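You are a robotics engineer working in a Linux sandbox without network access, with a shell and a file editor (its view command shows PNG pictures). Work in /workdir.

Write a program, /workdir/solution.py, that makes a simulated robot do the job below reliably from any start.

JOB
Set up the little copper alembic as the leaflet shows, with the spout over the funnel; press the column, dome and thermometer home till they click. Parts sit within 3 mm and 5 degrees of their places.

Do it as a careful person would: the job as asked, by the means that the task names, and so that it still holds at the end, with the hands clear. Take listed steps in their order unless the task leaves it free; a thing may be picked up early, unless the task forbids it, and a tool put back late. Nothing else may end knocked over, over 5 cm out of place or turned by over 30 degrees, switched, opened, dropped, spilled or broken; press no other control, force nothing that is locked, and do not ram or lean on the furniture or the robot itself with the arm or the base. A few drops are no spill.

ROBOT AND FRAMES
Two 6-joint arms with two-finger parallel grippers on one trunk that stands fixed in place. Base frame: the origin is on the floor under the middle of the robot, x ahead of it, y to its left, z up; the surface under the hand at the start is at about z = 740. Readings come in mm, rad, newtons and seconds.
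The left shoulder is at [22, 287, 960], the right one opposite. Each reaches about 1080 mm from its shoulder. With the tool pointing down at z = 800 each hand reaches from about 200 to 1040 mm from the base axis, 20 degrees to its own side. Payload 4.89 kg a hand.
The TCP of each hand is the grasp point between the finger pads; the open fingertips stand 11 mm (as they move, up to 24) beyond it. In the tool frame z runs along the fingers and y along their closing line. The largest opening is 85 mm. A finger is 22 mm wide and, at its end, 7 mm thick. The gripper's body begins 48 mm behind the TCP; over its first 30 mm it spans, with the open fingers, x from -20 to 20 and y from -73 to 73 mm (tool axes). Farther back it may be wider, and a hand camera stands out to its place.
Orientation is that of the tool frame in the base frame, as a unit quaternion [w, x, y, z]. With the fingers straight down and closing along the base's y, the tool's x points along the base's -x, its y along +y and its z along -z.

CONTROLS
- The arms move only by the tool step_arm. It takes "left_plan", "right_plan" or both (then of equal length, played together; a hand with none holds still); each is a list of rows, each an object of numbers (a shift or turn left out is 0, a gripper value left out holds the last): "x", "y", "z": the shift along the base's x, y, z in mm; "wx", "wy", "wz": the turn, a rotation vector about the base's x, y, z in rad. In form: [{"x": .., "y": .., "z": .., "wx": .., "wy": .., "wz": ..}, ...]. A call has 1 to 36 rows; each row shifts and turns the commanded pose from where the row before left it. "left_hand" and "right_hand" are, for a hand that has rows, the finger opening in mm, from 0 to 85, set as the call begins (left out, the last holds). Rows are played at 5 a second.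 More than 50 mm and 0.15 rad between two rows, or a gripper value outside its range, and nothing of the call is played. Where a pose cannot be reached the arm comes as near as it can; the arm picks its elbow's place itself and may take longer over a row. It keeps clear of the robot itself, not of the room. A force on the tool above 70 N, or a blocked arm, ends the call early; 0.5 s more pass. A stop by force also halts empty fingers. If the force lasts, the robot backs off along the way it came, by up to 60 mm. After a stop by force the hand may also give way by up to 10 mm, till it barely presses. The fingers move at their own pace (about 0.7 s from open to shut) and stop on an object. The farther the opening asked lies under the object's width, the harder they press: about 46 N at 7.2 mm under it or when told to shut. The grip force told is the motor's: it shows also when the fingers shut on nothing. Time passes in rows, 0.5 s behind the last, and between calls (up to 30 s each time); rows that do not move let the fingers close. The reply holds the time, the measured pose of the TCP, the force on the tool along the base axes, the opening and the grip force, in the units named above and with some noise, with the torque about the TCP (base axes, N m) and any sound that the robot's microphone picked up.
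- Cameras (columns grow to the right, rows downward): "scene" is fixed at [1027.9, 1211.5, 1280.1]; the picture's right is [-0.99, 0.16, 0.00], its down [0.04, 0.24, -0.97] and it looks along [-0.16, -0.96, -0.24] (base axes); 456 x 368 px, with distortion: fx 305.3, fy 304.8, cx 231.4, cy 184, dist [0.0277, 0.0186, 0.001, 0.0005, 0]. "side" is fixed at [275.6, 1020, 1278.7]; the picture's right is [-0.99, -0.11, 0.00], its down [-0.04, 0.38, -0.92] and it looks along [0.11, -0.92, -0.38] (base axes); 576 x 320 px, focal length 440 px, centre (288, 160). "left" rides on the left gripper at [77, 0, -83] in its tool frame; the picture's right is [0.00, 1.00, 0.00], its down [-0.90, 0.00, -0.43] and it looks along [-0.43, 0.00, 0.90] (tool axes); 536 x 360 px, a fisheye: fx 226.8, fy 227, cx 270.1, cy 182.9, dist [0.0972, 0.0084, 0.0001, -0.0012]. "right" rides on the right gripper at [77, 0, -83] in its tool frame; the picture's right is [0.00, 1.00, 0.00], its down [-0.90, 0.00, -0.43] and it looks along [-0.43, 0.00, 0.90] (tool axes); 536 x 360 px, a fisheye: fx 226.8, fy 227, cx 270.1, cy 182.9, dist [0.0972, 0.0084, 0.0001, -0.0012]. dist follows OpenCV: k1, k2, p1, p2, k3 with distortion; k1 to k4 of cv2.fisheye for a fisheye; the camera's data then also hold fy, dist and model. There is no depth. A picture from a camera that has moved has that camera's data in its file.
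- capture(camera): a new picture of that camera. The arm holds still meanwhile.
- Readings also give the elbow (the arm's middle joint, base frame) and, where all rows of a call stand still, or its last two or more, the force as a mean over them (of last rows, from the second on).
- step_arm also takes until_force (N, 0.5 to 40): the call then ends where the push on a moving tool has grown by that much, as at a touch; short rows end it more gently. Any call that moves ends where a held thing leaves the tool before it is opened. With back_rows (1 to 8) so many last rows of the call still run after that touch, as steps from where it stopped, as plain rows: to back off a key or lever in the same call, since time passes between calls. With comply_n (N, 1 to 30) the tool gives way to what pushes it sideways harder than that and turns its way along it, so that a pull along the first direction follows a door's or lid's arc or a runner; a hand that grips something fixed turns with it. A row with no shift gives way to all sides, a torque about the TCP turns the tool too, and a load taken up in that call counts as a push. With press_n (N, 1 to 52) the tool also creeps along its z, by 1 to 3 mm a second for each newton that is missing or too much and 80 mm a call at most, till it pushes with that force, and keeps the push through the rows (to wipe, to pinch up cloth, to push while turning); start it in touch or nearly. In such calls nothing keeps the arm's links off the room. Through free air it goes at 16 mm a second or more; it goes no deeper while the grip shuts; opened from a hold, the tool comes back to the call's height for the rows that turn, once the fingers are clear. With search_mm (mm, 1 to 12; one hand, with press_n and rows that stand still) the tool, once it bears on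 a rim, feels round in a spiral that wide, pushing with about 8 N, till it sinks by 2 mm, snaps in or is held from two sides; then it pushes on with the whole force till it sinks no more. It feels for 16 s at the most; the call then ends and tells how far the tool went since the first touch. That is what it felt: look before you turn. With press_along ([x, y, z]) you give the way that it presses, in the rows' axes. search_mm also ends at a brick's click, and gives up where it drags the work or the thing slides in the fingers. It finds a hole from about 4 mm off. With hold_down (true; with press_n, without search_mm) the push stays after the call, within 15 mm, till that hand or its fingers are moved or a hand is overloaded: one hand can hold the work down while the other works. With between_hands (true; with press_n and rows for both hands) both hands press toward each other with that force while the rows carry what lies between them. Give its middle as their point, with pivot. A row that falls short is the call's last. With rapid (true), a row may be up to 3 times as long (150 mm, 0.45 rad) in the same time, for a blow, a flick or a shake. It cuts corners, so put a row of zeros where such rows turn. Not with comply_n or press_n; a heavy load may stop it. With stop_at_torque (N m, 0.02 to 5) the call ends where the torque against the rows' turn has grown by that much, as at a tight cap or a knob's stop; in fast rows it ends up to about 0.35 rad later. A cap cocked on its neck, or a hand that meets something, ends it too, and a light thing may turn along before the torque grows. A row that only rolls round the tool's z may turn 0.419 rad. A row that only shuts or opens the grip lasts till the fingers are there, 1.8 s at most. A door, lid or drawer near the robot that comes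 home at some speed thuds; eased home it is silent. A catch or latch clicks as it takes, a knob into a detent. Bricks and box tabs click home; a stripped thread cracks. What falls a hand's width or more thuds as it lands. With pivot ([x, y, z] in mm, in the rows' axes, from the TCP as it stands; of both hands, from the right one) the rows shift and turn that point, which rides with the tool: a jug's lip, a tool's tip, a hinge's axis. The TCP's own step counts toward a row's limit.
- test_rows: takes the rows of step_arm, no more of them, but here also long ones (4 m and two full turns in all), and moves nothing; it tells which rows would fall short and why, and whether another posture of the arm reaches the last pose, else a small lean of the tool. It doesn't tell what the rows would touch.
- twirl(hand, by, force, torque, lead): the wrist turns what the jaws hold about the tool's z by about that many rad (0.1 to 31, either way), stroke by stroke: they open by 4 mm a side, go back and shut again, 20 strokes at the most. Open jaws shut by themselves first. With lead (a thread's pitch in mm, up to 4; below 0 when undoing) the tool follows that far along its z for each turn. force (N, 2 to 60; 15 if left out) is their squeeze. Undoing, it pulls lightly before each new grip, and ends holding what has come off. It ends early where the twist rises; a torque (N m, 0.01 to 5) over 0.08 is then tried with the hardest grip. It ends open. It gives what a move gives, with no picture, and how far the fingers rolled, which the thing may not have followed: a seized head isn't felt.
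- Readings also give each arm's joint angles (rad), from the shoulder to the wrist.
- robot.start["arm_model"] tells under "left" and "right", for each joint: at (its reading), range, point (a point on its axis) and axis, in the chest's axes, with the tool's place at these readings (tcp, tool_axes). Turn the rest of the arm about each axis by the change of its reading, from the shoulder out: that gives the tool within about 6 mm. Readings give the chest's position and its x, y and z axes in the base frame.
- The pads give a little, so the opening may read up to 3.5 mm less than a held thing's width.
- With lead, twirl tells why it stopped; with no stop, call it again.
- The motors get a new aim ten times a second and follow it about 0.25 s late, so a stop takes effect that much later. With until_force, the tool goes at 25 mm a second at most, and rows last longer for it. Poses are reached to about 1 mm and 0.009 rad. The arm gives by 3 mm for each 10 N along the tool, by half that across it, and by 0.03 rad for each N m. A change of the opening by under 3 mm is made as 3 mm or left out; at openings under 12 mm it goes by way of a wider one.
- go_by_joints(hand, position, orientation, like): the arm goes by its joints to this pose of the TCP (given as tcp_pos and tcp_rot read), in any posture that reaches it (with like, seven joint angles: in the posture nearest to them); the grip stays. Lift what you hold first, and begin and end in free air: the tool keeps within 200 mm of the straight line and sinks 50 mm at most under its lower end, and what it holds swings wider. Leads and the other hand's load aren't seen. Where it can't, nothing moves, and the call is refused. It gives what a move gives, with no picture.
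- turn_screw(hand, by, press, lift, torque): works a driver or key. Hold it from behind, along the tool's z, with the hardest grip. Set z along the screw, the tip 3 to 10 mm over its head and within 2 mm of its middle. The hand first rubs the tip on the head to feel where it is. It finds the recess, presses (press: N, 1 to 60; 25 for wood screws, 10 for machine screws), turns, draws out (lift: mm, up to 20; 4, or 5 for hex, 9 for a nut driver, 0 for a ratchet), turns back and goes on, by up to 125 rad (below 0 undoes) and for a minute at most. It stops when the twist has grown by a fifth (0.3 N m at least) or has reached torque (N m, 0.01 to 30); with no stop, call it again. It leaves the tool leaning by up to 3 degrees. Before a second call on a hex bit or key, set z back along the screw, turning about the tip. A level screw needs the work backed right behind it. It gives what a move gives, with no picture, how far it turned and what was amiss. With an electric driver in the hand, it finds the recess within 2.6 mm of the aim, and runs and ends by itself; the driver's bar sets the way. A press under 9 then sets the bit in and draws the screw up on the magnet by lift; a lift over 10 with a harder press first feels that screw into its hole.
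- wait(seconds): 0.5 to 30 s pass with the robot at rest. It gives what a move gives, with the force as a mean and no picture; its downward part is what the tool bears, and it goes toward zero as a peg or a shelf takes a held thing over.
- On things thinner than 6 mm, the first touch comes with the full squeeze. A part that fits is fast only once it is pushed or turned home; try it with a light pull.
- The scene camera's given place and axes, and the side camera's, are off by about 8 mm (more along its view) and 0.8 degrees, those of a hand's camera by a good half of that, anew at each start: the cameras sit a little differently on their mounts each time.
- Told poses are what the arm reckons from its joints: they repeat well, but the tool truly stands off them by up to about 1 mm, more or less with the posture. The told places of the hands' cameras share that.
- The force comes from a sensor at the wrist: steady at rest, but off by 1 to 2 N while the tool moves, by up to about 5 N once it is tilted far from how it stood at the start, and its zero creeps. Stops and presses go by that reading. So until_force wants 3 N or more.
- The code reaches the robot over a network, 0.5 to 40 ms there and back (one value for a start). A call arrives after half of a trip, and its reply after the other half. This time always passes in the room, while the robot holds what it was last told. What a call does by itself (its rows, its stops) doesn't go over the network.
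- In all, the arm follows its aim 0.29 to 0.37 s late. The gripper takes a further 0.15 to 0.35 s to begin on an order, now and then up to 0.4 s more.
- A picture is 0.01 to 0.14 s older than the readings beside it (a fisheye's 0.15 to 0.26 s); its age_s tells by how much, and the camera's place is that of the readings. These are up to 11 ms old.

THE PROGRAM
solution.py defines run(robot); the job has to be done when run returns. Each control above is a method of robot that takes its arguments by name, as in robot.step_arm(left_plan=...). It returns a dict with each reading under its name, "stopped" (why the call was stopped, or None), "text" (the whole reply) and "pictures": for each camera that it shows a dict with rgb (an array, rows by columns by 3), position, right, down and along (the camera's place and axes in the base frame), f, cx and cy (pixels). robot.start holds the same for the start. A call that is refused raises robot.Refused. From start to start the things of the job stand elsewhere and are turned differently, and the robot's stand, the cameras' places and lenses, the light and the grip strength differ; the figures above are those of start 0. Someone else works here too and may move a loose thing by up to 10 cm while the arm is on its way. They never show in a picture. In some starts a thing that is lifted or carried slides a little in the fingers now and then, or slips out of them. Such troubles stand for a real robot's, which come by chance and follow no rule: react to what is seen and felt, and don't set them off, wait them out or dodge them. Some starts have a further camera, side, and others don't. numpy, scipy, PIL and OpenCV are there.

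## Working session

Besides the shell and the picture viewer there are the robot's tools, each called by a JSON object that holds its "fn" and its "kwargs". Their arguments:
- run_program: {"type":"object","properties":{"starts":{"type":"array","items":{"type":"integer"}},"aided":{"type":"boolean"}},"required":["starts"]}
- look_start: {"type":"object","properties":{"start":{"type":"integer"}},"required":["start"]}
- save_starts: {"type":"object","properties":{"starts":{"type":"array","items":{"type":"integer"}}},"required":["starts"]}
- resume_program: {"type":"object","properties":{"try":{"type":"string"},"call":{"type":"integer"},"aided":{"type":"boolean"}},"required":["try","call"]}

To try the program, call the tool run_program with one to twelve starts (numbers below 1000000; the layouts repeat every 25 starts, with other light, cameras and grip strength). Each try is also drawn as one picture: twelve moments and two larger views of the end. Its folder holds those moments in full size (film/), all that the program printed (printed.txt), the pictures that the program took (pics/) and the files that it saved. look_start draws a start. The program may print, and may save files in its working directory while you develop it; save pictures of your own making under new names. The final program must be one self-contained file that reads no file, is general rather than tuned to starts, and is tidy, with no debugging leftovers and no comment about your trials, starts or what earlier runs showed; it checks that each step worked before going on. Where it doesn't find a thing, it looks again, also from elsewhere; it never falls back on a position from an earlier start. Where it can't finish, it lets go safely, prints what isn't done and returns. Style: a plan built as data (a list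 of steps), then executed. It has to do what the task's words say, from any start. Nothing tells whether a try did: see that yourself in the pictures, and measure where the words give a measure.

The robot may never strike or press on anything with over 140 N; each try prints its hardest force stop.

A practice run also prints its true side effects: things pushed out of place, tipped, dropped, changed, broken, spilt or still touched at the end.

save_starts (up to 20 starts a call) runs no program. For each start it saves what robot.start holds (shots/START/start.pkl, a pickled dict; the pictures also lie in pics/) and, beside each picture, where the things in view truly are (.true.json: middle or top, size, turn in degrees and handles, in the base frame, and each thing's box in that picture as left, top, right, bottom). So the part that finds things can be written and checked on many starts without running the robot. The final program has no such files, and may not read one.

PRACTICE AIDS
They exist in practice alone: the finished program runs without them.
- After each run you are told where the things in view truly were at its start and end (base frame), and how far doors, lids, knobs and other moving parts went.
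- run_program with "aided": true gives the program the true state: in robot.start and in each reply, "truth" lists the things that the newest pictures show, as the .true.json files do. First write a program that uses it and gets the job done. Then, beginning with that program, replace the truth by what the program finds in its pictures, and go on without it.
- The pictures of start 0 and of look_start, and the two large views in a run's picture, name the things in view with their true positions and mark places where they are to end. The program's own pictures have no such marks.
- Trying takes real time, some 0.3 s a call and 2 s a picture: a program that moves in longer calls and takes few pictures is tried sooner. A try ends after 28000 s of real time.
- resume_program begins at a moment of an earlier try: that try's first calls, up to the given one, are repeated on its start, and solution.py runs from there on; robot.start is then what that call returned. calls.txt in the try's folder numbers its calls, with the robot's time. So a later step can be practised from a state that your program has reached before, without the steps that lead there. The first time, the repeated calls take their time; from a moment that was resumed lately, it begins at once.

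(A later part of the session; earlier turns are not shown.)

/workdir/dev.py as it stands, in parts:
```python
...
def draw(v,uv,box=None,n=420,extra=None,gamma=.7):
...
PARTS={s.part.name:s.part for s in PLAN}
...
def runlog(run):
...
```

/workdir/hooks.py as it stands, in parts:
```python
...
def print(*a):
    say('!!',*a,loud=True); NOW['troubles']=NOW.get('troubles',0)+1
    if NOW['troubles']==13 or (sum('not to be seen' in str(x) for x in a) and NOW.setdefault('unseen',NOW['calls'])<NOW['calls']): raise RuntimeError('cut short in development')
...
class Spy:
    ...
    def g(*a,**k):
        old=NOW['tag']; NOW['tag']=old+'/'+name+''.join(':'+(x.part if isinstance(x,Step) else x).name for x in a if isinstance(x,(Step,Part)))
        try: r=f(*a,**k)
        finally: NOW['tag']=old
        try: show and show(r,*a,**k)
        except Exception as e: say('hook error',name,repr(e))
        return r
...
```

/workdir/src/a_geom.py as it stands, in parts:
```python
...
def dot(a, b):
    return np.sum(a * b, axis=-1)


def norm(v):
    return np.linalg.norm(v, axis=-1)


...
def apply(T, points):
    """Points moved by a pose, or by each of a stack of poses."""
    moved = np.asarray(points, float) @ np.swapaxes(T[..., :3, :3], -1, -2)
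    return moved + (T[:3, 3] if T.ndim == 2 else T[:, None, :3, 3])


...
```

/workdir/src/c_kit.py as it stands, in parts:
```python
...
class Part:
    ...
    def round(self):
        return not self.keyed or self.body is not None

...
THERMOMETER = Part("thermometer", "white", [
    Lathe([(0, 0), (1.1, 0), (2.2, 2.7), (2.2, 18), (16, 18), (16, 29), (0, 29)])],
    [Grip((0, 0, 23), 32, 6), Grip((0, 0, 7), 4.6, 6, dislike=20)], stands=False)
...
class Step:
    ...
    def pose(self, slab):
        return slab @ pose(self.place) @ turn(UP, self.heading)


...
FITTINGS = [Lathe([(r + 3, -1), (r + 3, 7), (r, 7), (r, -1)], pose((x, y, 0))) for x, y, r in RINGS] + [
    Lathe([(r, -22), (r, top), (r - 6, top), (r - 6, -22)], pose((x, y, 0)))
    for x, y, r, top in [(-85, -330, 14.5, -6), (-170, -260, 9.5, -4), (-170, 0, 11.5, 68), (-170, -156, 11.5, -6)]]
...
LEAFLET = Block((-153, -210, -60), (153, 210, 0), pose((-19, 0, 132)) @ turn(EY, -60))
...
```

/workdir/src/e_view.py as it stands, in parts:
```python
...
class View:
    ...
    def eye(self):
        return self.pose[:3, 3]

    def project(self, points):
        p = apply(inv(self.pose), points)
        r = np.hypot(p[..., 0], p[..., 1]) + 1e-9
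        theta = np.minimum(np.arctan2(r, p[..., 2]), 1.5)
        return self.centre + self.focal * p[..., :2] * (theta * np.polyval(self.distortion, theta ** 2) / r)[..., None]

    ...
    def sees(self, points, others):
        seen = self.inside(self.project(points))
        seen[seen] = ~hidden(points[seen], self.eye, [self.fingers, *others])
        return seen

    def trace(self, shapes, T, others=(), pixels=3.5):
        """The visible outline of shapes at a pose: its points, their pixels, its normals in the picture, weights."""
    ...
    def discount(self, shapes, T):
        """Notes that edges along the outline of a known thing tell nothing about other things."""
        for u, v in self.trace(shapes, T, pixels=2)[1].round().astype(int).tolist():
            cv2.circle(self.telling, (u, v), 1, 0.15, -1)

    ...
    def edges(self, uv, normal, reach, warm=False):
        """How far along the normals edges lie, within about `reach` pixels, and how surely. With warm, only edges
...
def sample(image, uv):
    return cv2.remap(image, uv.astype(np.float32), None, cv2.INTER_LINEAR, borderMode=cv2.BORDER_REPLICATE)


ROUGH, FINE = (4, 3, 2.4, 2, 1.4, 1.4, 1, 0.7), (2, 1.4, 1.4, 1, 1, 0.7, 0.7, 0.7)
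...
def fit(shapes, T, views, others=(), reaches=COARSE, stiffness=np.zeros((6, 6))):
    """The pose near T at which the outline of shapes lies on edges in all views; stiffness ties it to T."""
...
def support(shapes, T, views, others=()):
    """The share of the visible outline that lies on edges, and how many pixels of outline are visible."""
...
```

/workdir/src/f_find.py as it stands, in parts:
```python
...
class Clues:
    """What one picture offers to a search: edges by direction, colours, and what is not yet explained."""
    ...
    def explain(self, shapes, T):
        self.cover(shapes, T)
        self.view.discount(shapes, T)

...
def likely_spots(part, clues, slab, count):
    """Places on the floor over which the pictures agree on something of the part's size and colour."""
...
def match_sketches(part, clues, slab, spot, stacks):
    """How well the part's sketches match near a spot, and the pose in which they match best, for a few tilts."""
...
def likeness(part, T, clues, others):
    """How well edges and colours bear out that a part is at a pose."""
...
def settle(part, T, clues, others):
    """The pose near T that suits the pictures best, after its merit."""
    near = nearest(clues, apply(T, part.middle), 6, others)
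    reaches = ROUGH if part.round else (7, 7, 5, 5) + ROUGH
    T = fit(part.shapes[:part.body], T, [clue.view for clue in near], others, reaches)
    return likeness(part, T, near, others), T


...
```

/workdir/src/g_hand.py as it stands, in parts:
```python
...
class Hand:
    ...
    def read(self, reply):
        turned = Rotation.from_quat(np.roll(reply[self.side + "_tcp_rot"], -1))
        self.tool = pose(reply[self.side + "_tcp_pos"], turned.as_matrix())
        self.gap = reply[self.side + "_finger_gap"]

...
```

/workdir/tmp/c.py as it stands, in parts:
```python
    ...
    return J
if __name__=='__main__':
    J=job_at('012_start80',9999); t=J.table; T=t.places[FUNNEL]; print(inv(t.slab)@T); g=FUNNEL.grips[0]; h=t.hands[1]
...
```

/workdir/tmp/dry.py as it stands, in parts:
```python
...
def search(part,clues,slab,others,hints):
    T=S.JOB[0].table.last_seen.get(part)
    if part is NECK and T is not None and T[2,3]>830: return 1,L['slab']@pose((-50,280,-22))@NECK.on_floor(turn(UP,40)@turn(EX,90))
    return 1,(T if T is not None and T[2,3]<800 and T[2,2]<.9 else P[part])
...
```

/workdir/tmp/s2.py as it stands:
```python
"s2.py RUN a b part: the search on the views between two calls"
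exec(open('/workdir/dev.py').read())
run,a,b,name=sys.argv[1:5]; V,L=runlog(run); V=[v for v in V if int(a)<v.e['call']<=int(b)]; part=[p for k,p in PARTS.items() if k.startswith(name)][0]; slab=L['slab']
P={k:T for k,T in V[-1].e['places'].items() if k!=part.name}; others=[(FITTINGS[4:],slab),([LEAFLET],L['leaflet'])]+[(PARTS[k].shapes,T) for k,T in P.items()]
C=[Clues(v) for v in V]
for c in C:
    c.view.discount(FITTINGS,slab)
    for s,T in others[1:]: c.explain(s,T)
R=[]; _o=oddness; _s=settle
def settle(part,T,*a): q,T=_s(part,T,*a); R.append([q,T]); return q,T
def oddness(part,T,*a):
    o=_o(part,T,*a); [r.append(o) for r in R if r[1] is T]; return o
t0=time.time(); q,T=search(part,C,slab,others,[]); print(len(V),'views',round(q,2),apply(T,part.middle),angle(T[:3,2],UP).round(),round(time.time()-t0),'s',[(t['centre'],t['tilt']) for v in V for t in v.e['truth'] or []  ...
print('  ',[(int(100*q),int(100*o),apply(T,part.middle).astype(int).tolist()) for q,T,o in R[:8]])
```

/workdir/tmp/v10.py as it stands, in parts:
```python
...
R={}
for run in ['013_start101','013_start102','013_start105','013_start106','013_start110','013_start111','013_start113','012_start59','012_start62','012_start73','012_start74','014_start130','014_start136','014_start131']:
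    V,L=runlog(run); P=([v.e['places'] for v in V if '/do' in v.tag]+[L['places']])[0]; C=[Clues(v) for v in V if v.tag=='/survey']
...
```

{"fn": "run_program", "kwargs": {"starts": [128,129,132,133,134,135,138,139], "aided": true}}

```text
start 128: the program ran to its end; ended at 2459 s after 785 calls; force stops 0; side effects: none; picture: runs/015_start128/film.png
truly, at the start (base frame, mm): spirit burner middle [676.0, 235.0, 761.0], turned -16.0 degrees; iron trivet middle [413.0, 385.0, 781.0], turned -18.0 degrees; still pot middle [552.0, 402.0, 795.0], turned 14.0 degrees; herb sieve middle [355.0, 160.0, 769.0], turned -90.0 degrees; cooler stand middle [538.0, -206.0, 803.0], turned -173.0 degrees; coil cooler middle [588.0, -325.0, 792.0], turned -161.0 degrees; little flask middle [466.0, -337.0, 781.0], turned 132.0 degrees; little funnel middle [304.0, -143.0, 768.0], turned -177.0 degrees; swan neck middle [355.0, -28.0, 819.0], turned -90.0 degrees; still column middle [485.0, 265.0, 776.0], turned -90.0 degrees; onion dome middle [365.0, 257.0, 793.0], turned -90.0 degrees; still thermometer middle [353.0, -312.0, 764.0], turned 122.0 degrees; alembic leaflet middle [788.0, -199.0, 873.0], turned -84.0 degrees; little blue t-shirt middle [786.0, 433.0, 775.0], its own corners (two of the hem, then the upper outer ends) [[711.0, 434.0, 742.0], [777.0, 440.0, 741.0], [839.0, 341.0, 741.0], [728.0, 515.0, 741.0]], the middle of its top edge [876.0, 410.0, 742.0], 21% lying open; stone slab middle [525.0, 50.0, 764.0], turned -90.0 degrees; alembic work board middle [470.0, 50.0, 790.0], turned -90.0 degrees
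truly, at the end (base frame, mm): spirit burner middle [540.0, 119.0, 793.0], turned -16.0 degrees; iron trivet middle [540.0, 119.0, 803.0], turned -18.0 degrees; still pot middle [540.0, 119.0, 872.0], turned 6.0 degrees; herb sieve middle [540.0, 119.0, 914.0], turned -88.0 degrees; cooler stand middle [556.0, -35.0, 825.0], turned -113.0 degrees; coil cooler middle [536.0, -35.0, 914.0], turned -91.0 degrees; little flask middle [485.0, -35.0, 803.0], turned 62.0 degrees; little funnel middle [484.0, -36.0, 838.0], turned -62.0 degrees; swan neck middle [354.0, 15.0, 758.0], turned -60.0 degrees; still column middle [540.0, 119.0, 931.0], turned -90.0 degrees; onion dome middle [540.0, 119.0, 988.0], turned -102.0 degrees; still thermometer middle [353.0, -312.0, 764.0], turned 122.0 degrees
[0 0s cpu2] drop ['swan neck', 'pot', 'flask', 'dome']
[113 362s cpu82] dropping at [ 43.1 211.2  70.8] tilt 0.3 hd -7.4
[114 364s cpu82] !! While setting the pot: test drop of pot
[244 722s cpu114] dropping at [-159.9  207.5   33.2] tilt 0.3 hd -0.4
[245 724s cpu114] !! While setting the dome: test drop of dome
[318 931s cpu132] dropping at [ -65.8 -337.7   48.7] tilt 3.9 hd 27.6
[319 933s cpu132] !! While setting the flask: test drop of flask
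[359 1054s cpu142] !! While setting the flask: the fingers missed the flask
[392 1158s cpu147] !! While setting the flask: the fingers missed the flask
[426 1270s cpu152] !! While setting the flask: the fingers missed the flask
[605 1802s cpu207] !! While setting the cooler: the cooler slipped out of the fingers
[689 2052s cpu233] dropping at [-154.2    0.2  120.2] tilt 1.2 hd -90.2
[690 2054s cpu233] !! While setting the swan neck: test drop of swan neck
[754 2275s cpu268] !! While setting the swan neck: the swan neck is not where it was
[779 2358s cpu356] !! While setting the swan neck: no hand can take the swan neck
[781 2393s cpu408] !! While setting the swan neck: no hand can take the swan neck
[783 2426s cpu463] !! While setting the swan neck: no hand can take the swan neck
[785 2459s cpu523] !! While setting the swan neck: no hand can take the swan neck
[785 2459s cpu523] cut short in development
[785 2459s cpu523] end

start 129: the program ran to its end; ended at 2752 s after 890 calls; force stops 0; side effects: none; picture: runs/015_start129/film.png
truly, at the start (base frame, mm): spirit burner middle [663.0, 195.0, 761.0], turned 179.0 degrees; iron trivet middle [368.0, 423.0, 781.0], turned -147.0 degrees; still pot middle [572.0, 404.0, 795.0], turned -164.0 degrees; herb sieve middle [355.0, 108.0, 769.0], turned -99.0 degrees; cooler stand middle [570.0, -179.0, 803.0], turned -135.0 degrees; coil cooler middle [576.0, -336.0, 792.0], turned -74.0 degrees; little flask middle [322.0, -316.0, 781.0], turned -179.0 degrees; little funnel middle [413.0, -157.0, 768.0], turned 178.0 degrees; swan neck middle [355.0, -28.0, 819.0], turned -90.0 degrees; still column middle [452.0, 299.0, 776.0], turned -90.0 degrees; onion dome middle [323.0, 277.0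, 793.0], turned 133.0 degrees; still thermometer middle [304.0, -239.0, 764.0], turned 41.0 degrees; little blue t-shirt middle [786.0, 433.0, 775.0], its own corners (two of the hem, then the upper outer ends) [[711.0, 434.0, 742.0], [777.0, 440.0, 741.0], [839.0, 341.0, 741.0], [728.0, 515.0, 741.0]], the middle of its top edge [876.0, 410.0, 742.0], 21% lying open; alembic leaflet middle [809.0, -220.0, 873.0], turned -84.0 degrees; stone slab middle [525.0, 50.0, 764.0], turned -90.0 degrees; alembic work board middle [470.0, 50.0, 790.0], turned -90.0 degrees
truly, at the end (base frame, mm): spirit burner middle [540.0, 119.0, 793.0], turned 178.0 degrees; iron trivet middle [539.0, 120.0, 803.0], turned 162.0 degrees; still pot middle [540.0, 120.0, 872.0], turned -179.0 degrees; herb sieve middle [540.0, 121.0, 914.0], turned -10.0 degrees; cooler stand middle [556.0, -35.0, 825.0], turned -134.0 degrees; coil cooler middle [534.0, -35.0, 914.0], turned -90.0 degrees; little flask middle [485.0, -36.0, 803.0], turned -84.0 degrees; little funnel middle [484.0, -36.0, 838.0], turned -165.0 degrees; swan neck middle [547.0, 43.0, 1010.0], turned -84.0 degrees; still column middle [540.0, 120.0, 931.0], turned -105.0 degrees; onion dome middle [540.0, 120.0, 988.0], turned 118.0 degrees; still thermometer middle [540.0, 120.0, 1079.0], turned 72.0 degrees
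[0 0s cpu2] drop ['swan neck', 'trivet', 'thermometer', 'flask']
[127 432s cpu100] dropping at [-86.9 307.4  65.7] tilt 0.3 hd 13.5
[128 434s cpu100] !! While setting the trivet: test drop of trivet
[198 682s cpu149] !! While setting the trivet: the trivet has been moved
[221 760s cpu160] !! While setting the trivet: the trivet has been moved
[426 1345s cpu201] dropping at [ -46.8 -130.9   53.5] tilt 2.3 hd -65.9
[427 1347s cpu201] !! While setting the flask: test drop of flask
[464 1468s cpu213] !! While setting the flask: the fingers missed the flask
[493 1557s cpu219] !! While setting the flask: the fingers missed the flask
[521 1646s cpu225] !! While setting the flask: the fingers missed the flask
[687 2109s cpu260] dropping at [-68.4  16.8 199.3] tilt 0.2 hd -87.4
[688 2111s cpu260] !! While setting the swan neck: test drop of swan neck
[809 2510s cpu323] dropping at [-210.8 -283.5   41.4] tilt 1.1 hd 1.4
[810 2512s cpu323] !! While setting the thermometer: test drop of thermometer
[890 2752s cpu339] !! The alembic is set up.
[890 2752s cpu339] end

start 132: the program ran to its end; ended at 2508 s after 777 calls; force stops 0; side effects: herb still neck was dropped, not set down; picture: runs/015_start132/film.png
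truly, at the start (base frame, mm): spirit burner middle [622.0, 228.0, 761.0], turned -88.0 degrees; iron trivet middle [282.0, 441.0, 780.0], turned -37.0 degrees; still pot middle [488.0, 480.0, 791.0], turned 47.0 degrees; herb sieve middle [305.0, 160.0, 769.0], turned -90.0 degrees; cooler stand middle [643.0, 71.0, 793.0], turned -87.0 degrees; coil cooler middle [543.0, -367.0, 789.0], turned 79.0 degrees; little flask middle [253.0, -137.0, 781.0], turned 81.0 degrees; little funnel middle [314.0, -309.0, 768.0], turned -117.0 degrees; swan neck middle [305.0, -28.0, 819.0], turned -90.0 degrees; still column middle [529.0, 336.0, 776.0], turned 1.0 degrees; onion dome middle [286.0, 264.0, 793.0], turned -90.0 degrees; still thermometer middle [335.0, -167.0, 764.0], turned 108.0 degrees; little blue t-shirt middle [736.0, 433.0, 775.0], its own corners (two of the hem, then the upper outer ends) [[661.0, 435.0, 742.0], [727.0, 440.0, 741.0], [789.0, 342.0, 741.0], [678.0, 515.0, 741.0]], the middle of its top edge [825.0, 410.0, 742.0], 21% lying open; stone slab middle [475.0, 50.0, 764.0], turned -90.0 degrees; alembic leaflet middle [771.0, -223.0, 873.0], turned -96.0 degrees; alembic work board middle [420.0, 50.0, 790.0], turned -90.0 degrees
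truly, at the end (base frame, mm): spirit burner middle [490.0, 119.0, 793.0], turned -88.0 degrees; iron trivet middle [490.0, 121.0, 803.0], turned 47.0 degrees; still pot middle [491.0, 120.0, 872.0], turned 16.0 degrees; herb sieve middle [491.0, 120.0, 914.0], turned -13.0 degrees; cooler stand middle [504.0, -35.0, 825.0], turned -87.0 degrees; coil cooler middle [483.0, -34.0, 914.0], turned -92.0 degrees; little flask middle [435.0, -34.0, 803.0], turned 125.0 degrees; little funnel middle [434.0, -33.0, 838.0], turned 33.0 degrees; swan neck middle [319.0, 121.0, 758.0], turned -63.0 degrees; still column middle [491.0, 120.0, 931.0], turned -13.0 degrees; onion dome middle [491.0, 120.0, 988.0], turned -104.0 degrees; still thermometer middle [335.0, -167.0, 764.0], turned 108.0 degrees; alembic work board middle [420.0, 50.0, 790.0], turned -90.0 degrees
[0 0s cpu2] drop ['swan neck', 'trivet', 'pot', 'flask']
[88 277s cpu77] dropping at [-159.9  367.1   39.1] tilt 13.2 hd 128.7
[89 279s cpu77] !! While setting the trivet: test drop of trivet
[155 469s cpu97] dropping at [ 16.1 415.   31.7] tilt 9.2 hd 1.1
[156 471s cpu97] !! While setting the pot: test drop of pot
[320 921s cpu134] dropping at [-215.1 -186.4   42.6] tilt 0.8 hd 1.4
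[321 923s cpu134] !! While setting the flask: test drop of flask
[497 1439s cpu171] dropping at [-30.1  33.9 239.8] tilt 0.4 hd -86.1
[498 1441s cpu171] !! While setting the swan neck: test drop of swan neck
[567 1684s cpu224] !! While setting the swan neck: the swan neck slipped out of the fingers
[612 1844s cpu258] !! While setting the swan neck: the left hand has no room to take the swan neck
[653 1972s cpu275] !! While setting the swan neck: the swan neck is not where it was
[770 2398s cpu401] !! While setting the swan neck: no hand can take the swan neck
[772 2433s cpu454] !! While setting the swan neck: no hand can take the swan neck
[774 2468s cpu510] !! While setting the swan neck: no hand can take the swan neck
[774 2468s cpu510] !! Giving up: no hand can take the swan neck
[777 2508s cpu510] !! Not done: swan neck, thermometer
[777 2508s cpu510] end

start 133: the program ran to its end; ended at 1587 s after 529 calls; force stops 0; side effects: none; picture: runs/015_start133/film.png
truly, at the start (base frame, mm): spirit burner middle [629.0, 106.0, 761.0], turned 177.0 degrees; iron trivet middle [312.0, 290.0, 781.0], turned -167.0 degrees; still pot middle [447.0, 258.0, 795.0], turned -12.0 degrees; herb sieve middle [281.0, -1.0, 769.0], turned -173.0 degrees; cooler stand middle [622.0, -85.0, 793.0], turned 103.0 degrees; coil cooler middle [471.0, -391.0, 792.0], turned 39.0 degrees; little flask middle [339.0, -318.0, 781.0], turned -123.0 degrees; little funnel middle [322.0, -418.0, 768.0], turned 90.0 degrees; swan neck middle [305.0, -178.0, 819.0], turned -90.0 degrees; still column middle [435.0, 115.0, 776.0], turned -90.0 degrees; onion dome middle [315.0, 107.0, 793.0], turned -90.0 degrees; still thermometer middle [247.0, -397.0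, 754.0], turned 9.0 degrees; alembic leaflet middle [750.0, -371.0, 873.0], turned -90.0 degrees; little blue t-shirt middle [736.0, 283.0, 775.0], its own corners (two of the hem, then the upper outer ends) [[661.0, 285.0, 742.0], [727.0, 290.0, 741.0], [789.0, 192.0, 741.0], [678.0, 365.0, 741.0]], the middle of its top edge [826.0, 260.0, 742.0], 21% lying open; stone slab middle [475.0, -100.0, 764.0], turned -90.0 degrees; alembic work board middle [420.0, -100.0, 790.0], turned -90.0 degrees
truly, at the end (base frame, mm): spirit burner middle [490.0, -30.0, 793.0], turned 147.0 degrees; iron trivet middle [490.0, -29.0, 803.0], turned -91.0 degrees; still pot middle [490.0, -29.0, 872.0], turned -71.0 degrees; herb sieve middle [490.0, -28.0, 914.0], turned -108.0 degrees; cooler stand middle [506.0, -185.0, 825.0], turned 103.0 degrees; coil cooler middle [485.0, -185.0, 914.0], turned -91.0 degrees; little flask middle [435.0, -185.0, 803.0], turned -108.0 degrees; little funnel middle [434.0, -186.0, 838.0], turned -135.0 degrees; swan neck middle [533.0, -71.0, 771.0], turned -117.0 degrees; still column middle [490.0, -29.0, 931.0], turned -90.0 degrees; onion dome middle [490.0, -29.0, 988.0], turned -105.0 degrees; still thermometer middle [247.0, -397.0, 754.0], turned 9.0 degrees; stone slab middle [475.0, -100.0, 764.0], turned -90.0 degrees; alembic work board middle [420.0, -100.0, 790.0], turned -90.0 degrees; alembic leaflet middle [750.0, -371.0, 873.0], turned -90.0 degrees
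[0 0s cpu2] drop ['swan neck', 'thermometer', 'column', 'sieve']
[148 442s cpu90] dropping at [-180.8  101.5   45.2] tilt 0.7 hd 2.8
[149 444s cpu90] !! While setting the sieve: test drop of sieve
[219 646s cpu108] dropping at [-28.6 202.4  64.3] tilt 0.4 hd -0.0
[220 647s cpu108] !! While setting the column: test drop of column
[456 1318s cpu160] dropping at [-160.5    4.4  115.1] tilt 1.3 hd -89.9
[457 1320s cpu160] !! While setting the swan neck: test drop of swan neck
[513 1516s cpu199] !! While setting the swan neck: the right arm fell short
[514 1518s cpu204] !! While getting clear: the right arm has no free way
[525 1572s cpu206] !! While setting the swan neck: the right arm has no free way
[526 1577s cpu206] !! While getting clear: the right arm fell short
[526 1577s cpu208] !! While setting the swan neck: the right arm has no free way
[527 1580s cpu208] !! While getting clear: the right arm fell short
[527 1580s cpu210] !! While setting the swan neck: the right arm has no free way
[528 1584s cpu210] !! While getting clear: the right arm fell short
[528 1584s cpu212] !! While setting the swan neck: the right arm has no free way
[529 1587s cpu212] !! While getting clear: the right arm was stopped: stopped in row 4 (right hand): the arm was blocked (upper arm on something outside); the commanded pose is now the measured one
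[529 1587s cpu212] cut short in development
[529 1587s cpu212] end

start 134: the program ran to its end; ended at 2329 s after 734 calls; force stops 0; side effects: none; picture: runs/015_start134/film.png
truly, at the start (base frame, mm): spirit burner middle [868.0, 177.0, 761.0], turned 134.0 degrees; iron trivet middle [545.0, 436.0, 781.0], turned 104.0 degrees; still pot middle [750.0, 468.0, 792.0], turned 19.0 degrees; herb sieve middle [567.0, 145.0, 769.0], turned 88.0 degrees; cooler stand middle [785.0, -157.0, 803.0], turned 11.0 degrees; coil cooler middle [799.0, -390.0, 787.0], turned 23.0 degrees; little flask middle [523.0, -298.0, 781.0], turned 103.0 degrees; little funnel middle [636.0, -239.0, 768.0], turned 170.0 degrees; swan neck middle [555.0, -28.0, 819.0], turned -90.0 degrees; still column middle [716.0, 323.0, 776.0], turned 93.0 degrees; onion dome middle [524.0, 268.0, 793.0], turned -164.0 degrees; still thermometer middle [517.0, -179.0, 764.0], turned 173.0 degrees; little blue t-shirt middle [986.0, 433.0, 775.0], its own corners (two of the hem, then the upper outer ends) [[911.0, 434.0, 742.0], [977.0, 440.0, 741.0], [1039.0, 341.0, 741.0], [928.0, 515.0, 741.0]], the middle of its top edge [1076.0, 410.0, 742.0], 21% lying open; stone slab middle [725.0, 50.0, 764.0], turned -90.0 degrees; alembic work board middle [670.0, 50.0, 790.0], turned -90.0 degrees; alembic leaflet middle [1009.0, -190.0, 873.0], turned -79.0 degrees
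truly, at the end (base frame, mm): spirit burner middle [740.0, 120.0, 793.0], turned 148.0 degrees; iron trivet middle [740.0, 120.0, 803.0], turned 134.0 degrees; still pot middle [740.0, 120.0, 872.0], turned 7.0 degrees; herb sieve middle [740.0, 119.0, 914.0], turned 74.0 degrees; cooler stand middle [755.0, -35.0, 825.0], turned 11.0 degrees; coil cooler middle [734.0, -34.0, 914.0], turned -91.0 degrees; little flask middle [685.0, -35.0, 803.0], turned 118.0 degrees; little funnel middle [685.0, -36.0, 838.0], turned -160.0 degrees; swan neck middle [589.0, 25.0, 758.0], turned -75.0 degrees; still column middle [740.0, 120.0, 931.0], turned 64.0 degrees; onion dome middle [740.0, 120.0, 988.0], turned 175.0 degrees; still thermometer middle [517.0, -179.0, 764.0], turned 173.0 degrees; alembic work board middle [670.0, 50.0, 790.0], turned -90.0 degrees; stone slab middle [725.0, 50.0, 764.0], turned -90.0 degrees
[0 0s cpu2] drop ['swan neck', 'column', 'dome', 'thermometer']
[213 664s cpu117] dropping at [ -2.8 262.6  47.4] tilt 0.1 hd -1.7
[214 666s cpu117] !! While setting the column: test drop of column
[282 859s cpu136] dropping at [-159.   203.1   70. ] tilt 0.4 hd -1.7
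[283 861s cpu136] !! While setting the dome: test drop of dome
[509 1505s cpu208] dropping at [-164.7    0.   115.1] tilt 0.8 hd -89.8
[510 1508s cpu208] !! While setting the swan neck: test drop of swan neck
[623 1907s cpu310] !! While setting the swan neck: the swan neck is not to be seen
[734 2329s cpu415] !! While setting the swan neck: the swan neck is not to be seen
[734 2329s cpu415] cut short in development
[734 2329s cpu415] end

start 135: the program ran to its end; ended at 798 s after 209 calls; force stops 0; side effects: none; picture: runs/015_start135/film.png
truly, at the start (base frame, mm): spirit burner middle [613.0, 178.0, 766.0], turned -40.0 degrees; iron trivet middle [327.0, 384.0, 781.0], turned 141.0 degrees; still pot middle [532.0, 348.0, 795.0], turned -22.0 degrees; herb sieve middle [263.0, 61.0, 769.0], turned 176.0 degrees; cooler stand middle [551.0, -234.0, 803.0], turned -3.0 degrees; coil cooler middle [512.0, -417.0, 790.0], turned 138.0 degrees; little flask middle [325.0, -226.0, 781.0], turned 88.0 degrees; little funnel middle [323.0, -394.0, 768.0], turned 21.0 degrees; swan neck middle [305.0, -78.0, 819.0], turned -90.0 degrees; still column middle [435.0, 215.0, 776.0], turned -90.0 degrees; onion dome middle [315.0, 207.0, 793.0], turned -90.0 degrees; still thermometer middle [239.0, -268.0, 754.0], turned 180.0 degrees; little blue t-shirt middle [736.0, 383.0, 775.0], its own corners (two of the hem, then the upper outer ends) [[661.0, 384.0, 742.0], [727.0, 390.0, 741.0], [789.0, 291.0, 741.0], [678.0, 465.0, 741.0]], the middle of its top edge [826.0, 360.0, 742.0], 21% lying open; alembic leaflet middle [731.0, -246.0, 873.0], turned -83.0 degrees; stone slab middle [475.0, 0.0, 764.0], turned -90.0 degrees; alembic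 work board middle [420.0, 0.0, 790.0], turned -90.0 degrees
truly, at the end (base frame, mm): spirit burner middle [613.0, 178.0, 766.0], turned -40.0 degrees; iron trivet middle [327.0, 384.0, 781.0], turned 141.0 degrees; still pot middle [532.0, 348.0, 795.0], turned -22.0 degrees; herb sieve middle [263.0, 61.0, 769.0], turned 176.0 degrees; cooler stand middle [551.0, -234.0, 803.0], turned -3.0 degrees; coil cooler middle [512.0, -417.0, 790.0], turned 138.0 degrees; little flask middle [325.0, -226.0, 781.0], turned 88.0 degrees; little funnel middle [323.0, -394.0, 768.0], turned 21.0 degrees; swan neck middle [305.0, -78.0, 819.0], turned -90.0 degrees; still column middle [435.0, 215.0, 776.0], turned -90.0 degrees; onion dome middle [315.0, 207.0, 793.0], turned -90.0 degrees; still thermometer middle [239.0, -268.0, 754.0], turned 180.0 degrees; alembic leaflet middle [731.0, -246.0, 873.0], turned -83.0 degrees; stone slab middle [475.0, 0.0, 764.0], turned -90.0 degrees; alembic work board middle [420.0, 0.0, 790.0], turned -90.0 degrees
[0 0s cpu2] drop ['swan neck', 'stand', 'flask', 'thermometer']
[125 463s cpu151] !! While setting the burner: the thermometer is not to be seen
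[209 798s cpu230] !! While setting the burner: the thermometer is not to be seen
[209 798s cpu230] cut short in development
[209 798s cpu230] end

start 138: the program ran to its end; ended at 2575 s after 801 calls; force stops 0; side effects: none; picture: runs/015_start138/film.png
truly, at the start (base frame, mm): spirit burner middle [676.0, -6.0, 761.0], turned -150.0 degrees; iron trivet middle [410.0, 304.0, 781.0], turned -26.0 degrees; still pot middle [593.0, 241.0, 795.0], turned 2.0 degrees; herb sieve middle [388.0, 56.0, 769.0], turned 4.0 degrees; cooler stand middle [609.0, -317.0, 803.0], turned -72.0 degrees; coil cooler middle [590.0, -460.0, 792.0], turned 102.0 degrees; little flask middle [464.0, -437.0, 781.0], turned -31.0 degrees; little funnel middle [332.0, -372.0, 768.0], turned 68.0 degrees; swan neck middle [355.0, -128.0, 819.0], turned -90.0 degrees; still column middle [463.0, 155.0, 776.0], turned -91.0 degrees; onion dome middle [318.0, 174.0, 793.0], turned 0.0 degrees; still thermometer middle [362.0, -251.0, 764.0], turned 76.0 degrees; stone slab middle [525.0, -50.0, 764.0], turned -90.0 degrees; alembic work board middle [470.0, -50.0, 790.0], turned -90.0 degrees; alembic leaflet middle [818.0, -309.0, 873.0], turned -82.0 degrees; little blue t-shirt middle [786.0, 333.0, 775.0], its own corners (two of the hem, then the upper outer ends) [[711.0, 334.0, 742.0], [777.0, 340.0, 741.0], [839.0, 241.0, 741.0], [728.0, 415.0, 741.0]], the middle of its top edge [876.0, 310.0, 742.0], 21% lying open
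truly, at the end (base frame, mm): spirit burner middle [540.0, 21.0, 793.0], turned -175.0 degrees; iron trivet middle [540.0, 20.0, 803.0], turned -12.0 degrees; still pot middle [539.0, 19.0, 872.0], turned 5.0 degrees; herb sieve middle [540.0, 20.0, 914.0], turned 79.0 degrees; cooler stand middle [555.0, -134.0, 825.0], turned -42.0 degrees; coil cooler middle [534.0, -134.0, 914.0], turned -90.0 degrees; little flask middle [486.0, -135.0, 803.0], turned 14.0 degrees; little funnel middle [486.0, -134.0, 838.0], turned -172.0 degrees; swan neck middle [759.0, -122.0, 748.0], turned -172.0 degrees; still column middle [539.0, 19.0, 931.0], turned -90.0 degrees; onion dome middle [539.0, 19.0, 988.0], turned 160.0 degrees; still thermometer middle [362.0, -251.0, 764.0], turned 76.0 degrees; stone slab middle [525.0, -50.0, 764.0], turned -90.0 degrees; alembic work board middle [470.0, -50.0, 790.0], turned -90.0 degrees; alembic leaflet middle [818.0, -309.0, 873.0], turned -82.0 degrees
[0 0s cpu2] drop ['swan neck', 'pot', 'burner', 'dome']
[52 188s cpu72] dropping at [147.7  45.5  24.7] tilt 1.4 hd 0.2
[53 190s cpu72] !! While setting the burner: test drop of burner
[138 420s cpu91] dropping at [ 66.1 246.3  46.8] tilt 0.1 hd -0.5
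[139 422s cpu91] !! While setting the pot: test drop of pot
[281 829s cpu127] dropping at [-47.7 123.7 190. ] tilt 0.3 hd 0.3
[282 831s cpu127] !! While setting the dome: test drop of dome
[476 1393s cpu171] dropping at [-155.1   -1.7  118. ] tilt 1.6 hd -89.5
[477 1395s cpu171] !! While setting the swan neck: test drop of swan neck
[569 1741s cpu228] !! While setting the swan neck: the swan neck is not where it was
[686 2148s cpu299] !! While setting the swan neck: the swan neck is not to be seen
[801 2575s cpu365] !! While setting the swan neck: the swan neck is not to be seen
[801 2575s cpu365] cut short in development
[801 2575s cpu365] end

start 139: the program ran to its end; ended at 2055 s after 689 calls; force stops 0; side effects: none; picture: runs/015_start139/film.png
truly, at the start (base frame, mm): spirit burner middle [612.0, 85.0, 761.0], turned 12.0 degrees; iron trivet middle [377.0, 364.0, 781.0], turned 85.0 degrees; still pot middle [531.0, 423.0, 791.0], turned -27.0 degrees; herb sieve middle [270.0, 64.0, 769.0], turned 121.0 degrees; cooler stand middle [530.0, -225.0, 803.0], turned -90.0 degrees; coil cooler middle [509.0, -335.0, 792.0], turned -90.0 degrees; little flask middle [325.0, -368.0, 781.0], turned -8.0 degrees; little funnel middle [412.0, -301.0, 768.0], turned -37.0 degrees; swan neck middle [305.0, -78.0, 819.0], turned -90.0 degrees; still column middle [435.0, 215.0, 776.0], turned -90.0 degrees; onion dome middle [315.0, 207.0, 793.0], turned -90.0 degrees; still thermometer middle [257.0, -300.0, 764.0], turned -62.0 degrees; alembic leaflet middle [735.0, -273.0, 873.0], turned -94.0 degrees; stone slab middle [475.0, 0.0, 764.0], turned -90.0 degrees; little blue t-shirt middle [736.0, 383.0, 775.0], its own corners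 (two of the hem, then the upper outer ends) [[661.0, 384.0, 742.0], [727.0, 390.0, 741.0], [789.0, 291.0, 741.0], [678.0, 465.0, 741.0]], the middle of its top edge [826.0, 360.0, 742.0], 21% lying open; alembic work board middle [420.0, 0.0, 790.0], turned -90.0 degrees
truly, at the end (base frame, mm): spirit burner middle [491.0, 70.0, 793.0], turned 21.0 degrees; iron trivet middle [490.0, 70.0, 803.0], turned -57.0 degrees; still pot middle [490.0, 71.0, 872.0], turned -105.0 degrees; herb sieve middle [490.0, 70.0, 914.0], turned 60.0 degrees; cooler stand middle [505.0, -85.0, 825.0], turned -91.0 degrees; coil cooler middle [485.0, -85.0, 914.0], turned -89.0 degrees; little flask middle [435.0, -86.0, 803.0], turned -97.0 degrees; little funnel middle [436.0, -86.0, 838.0], turned -37.0 degrees; swan neck middle [498.0, -7.0, 1010.0], turned -84.0 degrees; still column middle [490.0, 71.0, 931.0], turned -120.0 degrees; onion dome middle [490.0, 71.0, 988.0], turned -107.0 degrees; still thermometer middle [490.0, 70.0, 1079.0], turned 162.0 degrees
[0 0s cpu2] drop ['swan neck', 'burner', 'sieve', 'trivet']
[56 200s cpu71] dropping at [128.1  83.2  26. ] tilt 0.3 hd -120.4
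[57 202s cpu71] !! While setting the burner: test drop of burner
[114 352s cpu85] dropping at [-14.  251.2  88.3] tilt 0.1 hd -0.3
[115 354s cpu85] !! While setting the trivet: test drop of trivet
[183 605s cpu160] !! While setting the trivet: the pot has been moved
[281 882s cpu178] dropping at [-122.6   83.4  119.8] tilt 0.9 hd -5.4
[282 884s cpu178] !! While setting the sieve: test drop of sieve
[568 1706s cpu235] dropping at [-168.9    0.5  109.1] tilt 0.2 hd -89.8
[569 1708s cpu235] !! While setting the swan neck: test drop of swan neck
[689 2055s cpu256] !! The alembic is set up.
[689 2055s cpu256] end
```

```bash
cd /workdir
grep 'search thermo' runs/015_start135/log.txt | cut -c1-170; rm -f tmp/a.png; cat > tmp/v9.py <<'E'
exec(open('/workdir/dev.py').read())
V,L=runlog('015_start135'); T=pose((239,-268,740.3)); ims=[]; V=[v for v in V if v.e['call']<84 and v.sees(apply(T,THERMOMETER.middle)[None],[])[0]]
V=sorted(V,key=lambda v:norm(v.eye-T[:3,3]))[:12]; T=fit(THERMOMETER.shapes,T,V,[],FINE)
for v in V:
    print(v.e['call'],int(norm(v.eye-T[:3,3])),np.round(support(THERMOMETER.shapes,T,[v]),2),round(likeness(THERMOMETER,T,[Clues(v)],[]),2),end='; ')
    uv=v.trace(THERMOMETER.shapes,T)[1]; ims.append(draw(v,uv,(*v.project(apply(T,THERMOMETER.middle)),40*227/norm(v.eye-T[:3,3])),170,gamma=1))
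ims+=[ims[0]*0]*(12-len(ims)); cv2.imwrite('tmp/a.png',np.vstack([np.hstack(ims[:6]),np.hstack(ims[6:])])[...,::-1])
print([h.grey for h in L['H'].values()])
E
python tmp/v9.py; python tmp/s2.py 015_start135 0 42 thermo
```

```text
[44 138s cpu86]  search thermometer [-153.2 -396.7  -14. ] tilt 5.6 hd 60.1 43 [54, 53, 53, 53] ([239.0, -268.0, 754.0], 0)
[85 311s cpu110]  search thermometer [-158.1 -373.3    5.3] tilt 164.9 hd -146.8 34 [42, 41, 40, 39] ([239.0, -268.0, 754.0], 0)
[125 463s cpu151]  search thermometer [-175.1  -40.9  -29.4] tilt 45.6 hd 51.5 20 [36, 35, 33, 33] ([239.0, -268.0, 754.0], 0)
[169 646s cpu175]  search thermometer [-139.7 -280.7  -24.4] tilt 58.7 hd 15.6 20 [31, 31, 30, 30] ([239.0, -268.0, 754.0], 0)
[209 798s cpu230]  search thermometer [-170.   -15.3  -24.6] tilt 38.9 hd -164.8 27 [34, 34, 34, 32] ([239.0, -268.0, 754.0], 0)
36 335 [ 0.39 98.45] 0.39; 77 340 [  0.49 100.13] 0.49; 38 388 [ 0.31 83.3 ] 0.31; 74 412 [ 0.44 83.  ] 0.44; 79 416 [ 0.45 79.8 ] 0.45; 69 430 [ 0.32 77.62] 0.32; 10 441 [ 0.43 86.29] 0.43; 41 445 [ 0.39 79.27] 0.39; 28 465 [ 0.46 79.14] 0.46; 82 506 [ 0.57 69.46] 0.57; 52 513 [ 0.64 69.43] 0.64; 8 537 [ 0.61 69.31] 0.61; [array([4.64, 4.66, 4.66], dtype=float32), array([4.69, 4.74, 4.73], dtype=float32)]
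15 views 0.52 [275.01  50.25 760.05] 51.0 3 s [([239.0, -268.0, 754.0], 0)]
   [(51, 0, [275, 50, 760]), (50, 0, [275, 55, 765]), (47, 11, [275, 54, 754]), (44, 20, [267, 67, 748]), (46, 0, [275, 57, 764]), (35, 28, [315, -32, 745]), (42, 16, [268, 70, 749]), (45, 11, [275, 57, 762])]
```

View /workdir/tmp/a.png

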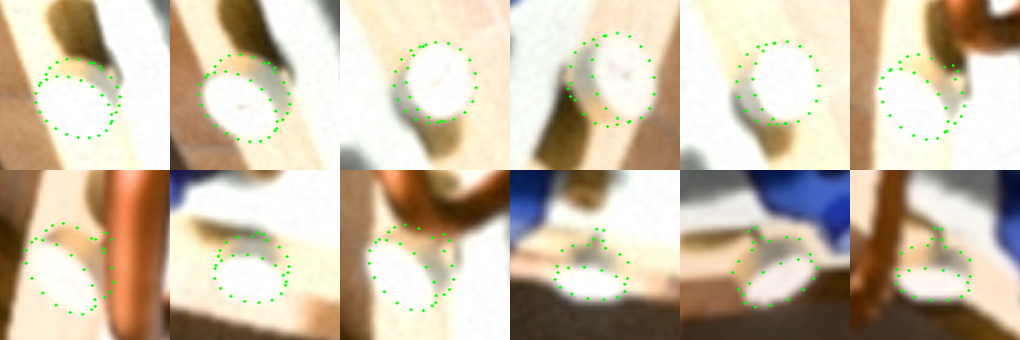

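```bash
cd /workdir; cat > tmp/s3.py <<'E'
"s3.py RUN a b part x y z: where the search loses an upright part"
exec(open('/workdir/dev.py').read())
def setup(run,a,b,name):
    V,L=runlog(run); P=([v.e['places'] for v in V if v.e['call']>b]+[L['places']])[0]; V=[v for v in V if a<v.e['call']<=b]; part=[p for k,p in PARTS.items() if k.startswith(name)][0]; slab=L['slab']
    P={k:T for k,T in P.items() if k!=part.name}; others=[(FITTINGS[4:],slab),([LEAFLET],L['leaflet'])]+[(PARTS[k].shapes,T) for k,T in P.items()]
    C=[Clues(v) for v in V]
    for c in C:
        c.view.discount(FITTINGS,slab)
        for s,T in others[1:]: c.explain(s,T)
    return part,C,slab,others
def report(run,a,b,name,m):
    part,C,slab,others=setup(run,a,b,name); m=np.array(m,float)
    sp=likely_spots(part,C,slab,60); d=norm((sp-m)[:,:2]); st={}
    G=[g for s in sp[:18] for g in match_sketches(part,C,slab,s,st)]; own=max(match_sketches(part,C,slab,sp[d.argmin()],st) or [(0,np.eye(4))],key=lambda g:g[0])
    q,T=search(part,C,slab,others,[])
    print(run,a,b,'spot',d.argmin(),int(d.min()),'sketch',round(float(own[0]),3),int(norm(apply(own[1],part.middle)-m)),'rank',sum(g[0]>own[0] for g in G),'best',round(float(max(g[0] for g in G)),3),'true settles',round(settle(part,pose(m-part.middle),C,others)[0],2),'search',round(q,2),int(norm(apply(T,part.middle)-m)),flush=True)
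CASES=[('015_start135',0,44,'thermo',(239,-268,754)),('015_start135',44,85,'thermo',(239,-268,754)),('015_start135',85,125,'thermo',(239,-268,754)),('015_start135',125,169,'thermo',(239,-268,754)),('014_start130',0,43,'thermo',(242,-323,754)),('014_start130',771,784,'thermo',(242,-323,754)),('013_start105',0,43,'thermo',(242,-323,754)),('013_start110',0,43,'thermo',(239,-268,754)),('015_start133',0,43,'thermo',(247,-397,754))]
if __name__=='__main__':
    for c in CASES: report(*c)
E
python tmp/s3.py; rm -f tmp/a.png; python - <<'E'
exec(open('/workdir/dev.py').read())
V,L=runlog('015_start135'); V=[v for v in V if v.e['call'] in (36,38)]
cv2.imwrite('tmp/a.png',np.hstack([v.rgb for v in V])[...,::-1])
E
```

```text
015_start135 0 44 spot 16 4 sketch 0.183 2 rank 45 best 0.263 true settles 0.45 search 0.39 130
015_start135 44 85 spot 17 11 sketch 0.21 3 rank 21 best 0.245 true settles 0.53 search 0.53 1
015_start135 85 125 spot 50 13 sketch 0.19 12 rank 30 best 0.269 true settles 0.5 search 0.2 243
015_start135 125 169 spot 19 11 sketch 0.2 4 rank 19 best 0.244 true settles 0.54 search 0.23 106
014_start130 0 43 spot 2 14 sketch 0.209 2 rank 0 best 0.209 true settles 0.5 search 0.5 2
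014_start130 771 784 spot 7 12 sketch 0.247 6 rank 0 best 0.247 true settles 0.47 search 0.47 0
013_start105 0 43 spot 5 14 sketch 0.254 1 rank 0 best 0.254 true settles 0.6 search 0.6 0
013_start110 0 43 spot 20 12 sketch 0.195 0 rank 0 best 0.182 true settles 0.69 search 0.69 1
015_start133 0 43 spot 1 3 sketch 0.231 1 rank 0 best 0.231 true settles 0.59 search 0.6 1[ WARN:0@1.059] global loadsave.cpp:1063 imwrite_ Unsupported depth image for selected encoder is fallbacked to CV_8U.
```

View /workdir/tmp/a.png

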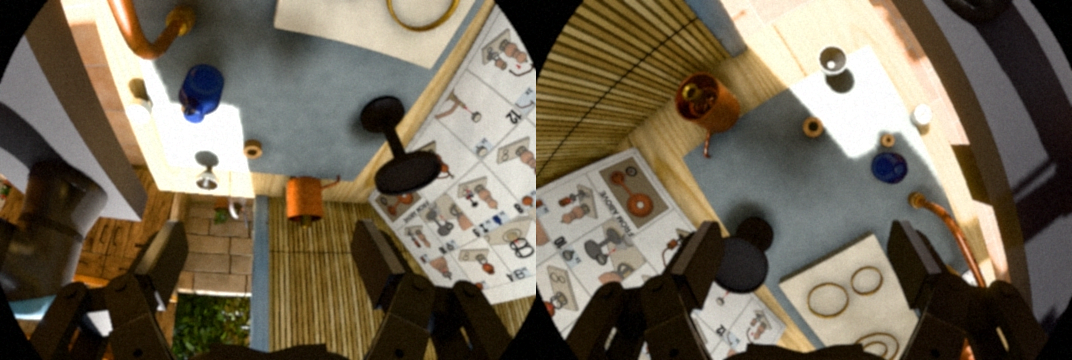

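```bash
cd /workdir; cat > tmp/v12.py <<'E'
exec(open('/workdir/dev.py').read())
for run,p in [('015_start135',(239,-268,740)),('014_start130',(242,-323,740)),('013_start110',(239,-268,740)),('015_start133',(247,-397,740))]:
    V,L=runlog(run); T=pose(p); V=[v for v in V if v.sees(apply(T,THERMOMETER.middle)[None],[])[0] and norm(v.eye-T[:3,3])<480 and 'thermometer' not in (v.e['held'] or [''])[0] and ('thermometer' not in v.tag or 'fetch' in v.tag)][:40]
    T=fit(THERMOMETER.shapes,T,V,[],FINE,np.diag([0,0,0,3e4,3e4,0])); O=[];S=[]
    for v in V:
        pts,uv,n,w=v.trace(THERMOMETER.shapes,T); top=pts[:,2]>T[2,3]+28.5; uv,n=uv[top],n[top]
        n=n*np.sign(dot(uv-v.project(apply(T,[0,0,29.])),n))[:,None]; o,t=v.edges(uv,n,1.4); t6=v.edges(uv,n,.6)[1]
        a,b=sample(v.rgb,(uv-2.5*n)[None])[0],sample(v.rgb,(uv+2.5*n)[None])[0]; O.append(np.c_[o,t,t6,a.min(1),norm(a-b)])
    O=np.concatenate(O); print(run,len(V),T[:3,3],np.median(O[:,3]))
    for lo,hi in [(0,15),(15,35),(35,70),(70,140),(140,500)]:
        k=(O[:,4]>=lo)&(O[:,4]<hi)
        if k.sum()>5: print('   step',lo,hi,'share',round(k.mean(),2),'offset',np.percentile(O[k,0],[25,50,75]),'trust',O[k,1].mean().round(2),O[k,2].mean().round(2))
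E
python tmp/v12.py
```

```text
015_start135 21 [ 237.33 -268.74  740.01] 251.0625
   step 0 15 share 0.07 offset [-0.19  0.36  0.79] trust 0.12 0.07
   step 15 35 share 0.22 offset [-0.74 -0.27  0.29] trust 0.52 0.36
   step 35 70 share 0.25 offset [-0.71 -0.39 -0.04] trust 0.64 0.49
   step 70 140 share 0.2 offset [-0.26 -0.04  0.2 ] trust 0.77 0.71
   step 140 500 share 0.26 offset [-0.09  0.19  0.59] trust 0.8 0.68
014_start130 40 [ 242.09 -322.1   740.28] 251.32666015625
   step 0 15 share 0.07 offset [-0.61  0.16  0.55] trust 0.27 0.19
   step 15 35 share 0.14 offset [-0.97 -0.37  0.13] trust 0.59 0.44
   step 35 70 share 0.21 offset [-0.56 -0.13  0.12] trust 0.71 0.58
   step 70 140 share 0.16 offset [-0.41  0.06  0.46] trust 0.78 0.65
   step 140 500 share 0.41 offset [-0.44 -0.02  0.36] trust 0.81 0.69
013_start110 5 [ 239.44 -267.49  740.47] 222.66796875
   step 15 35 share 0.18 offset [-0.37 -0.19 -0.05] trust 0.68 0.63
   step 35 70 share 0.28 offset [-0.42 -0.3  -0.07] trust 0.82 0.73
   step 70 140 share 0.1 offset [-0.6  -0.28 -0.07] trust 0.82 0.69
   step 140 500 share 0.4 offset [-0.52 -0.19  0.16] trust 0.83 0.73
015_start133 25 [ 246.65 -396.93  740.31] 181.7890625
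   step 15 35 share 0.06 offset [-0.5  -0.24 -0.11] trust 0.73 0.6
   step 35 70 share 0.23 offset [-0.48 -0.4  -0.14] trust 0.81 0.75
   step 70 140 share 0.28 offset [-0.51 -0.35 -0.15] trust 0.81 0.67
   step 140 500 share 0.44 offset [-0.83 -0.16  0.09] trust 0.8 0.61
```

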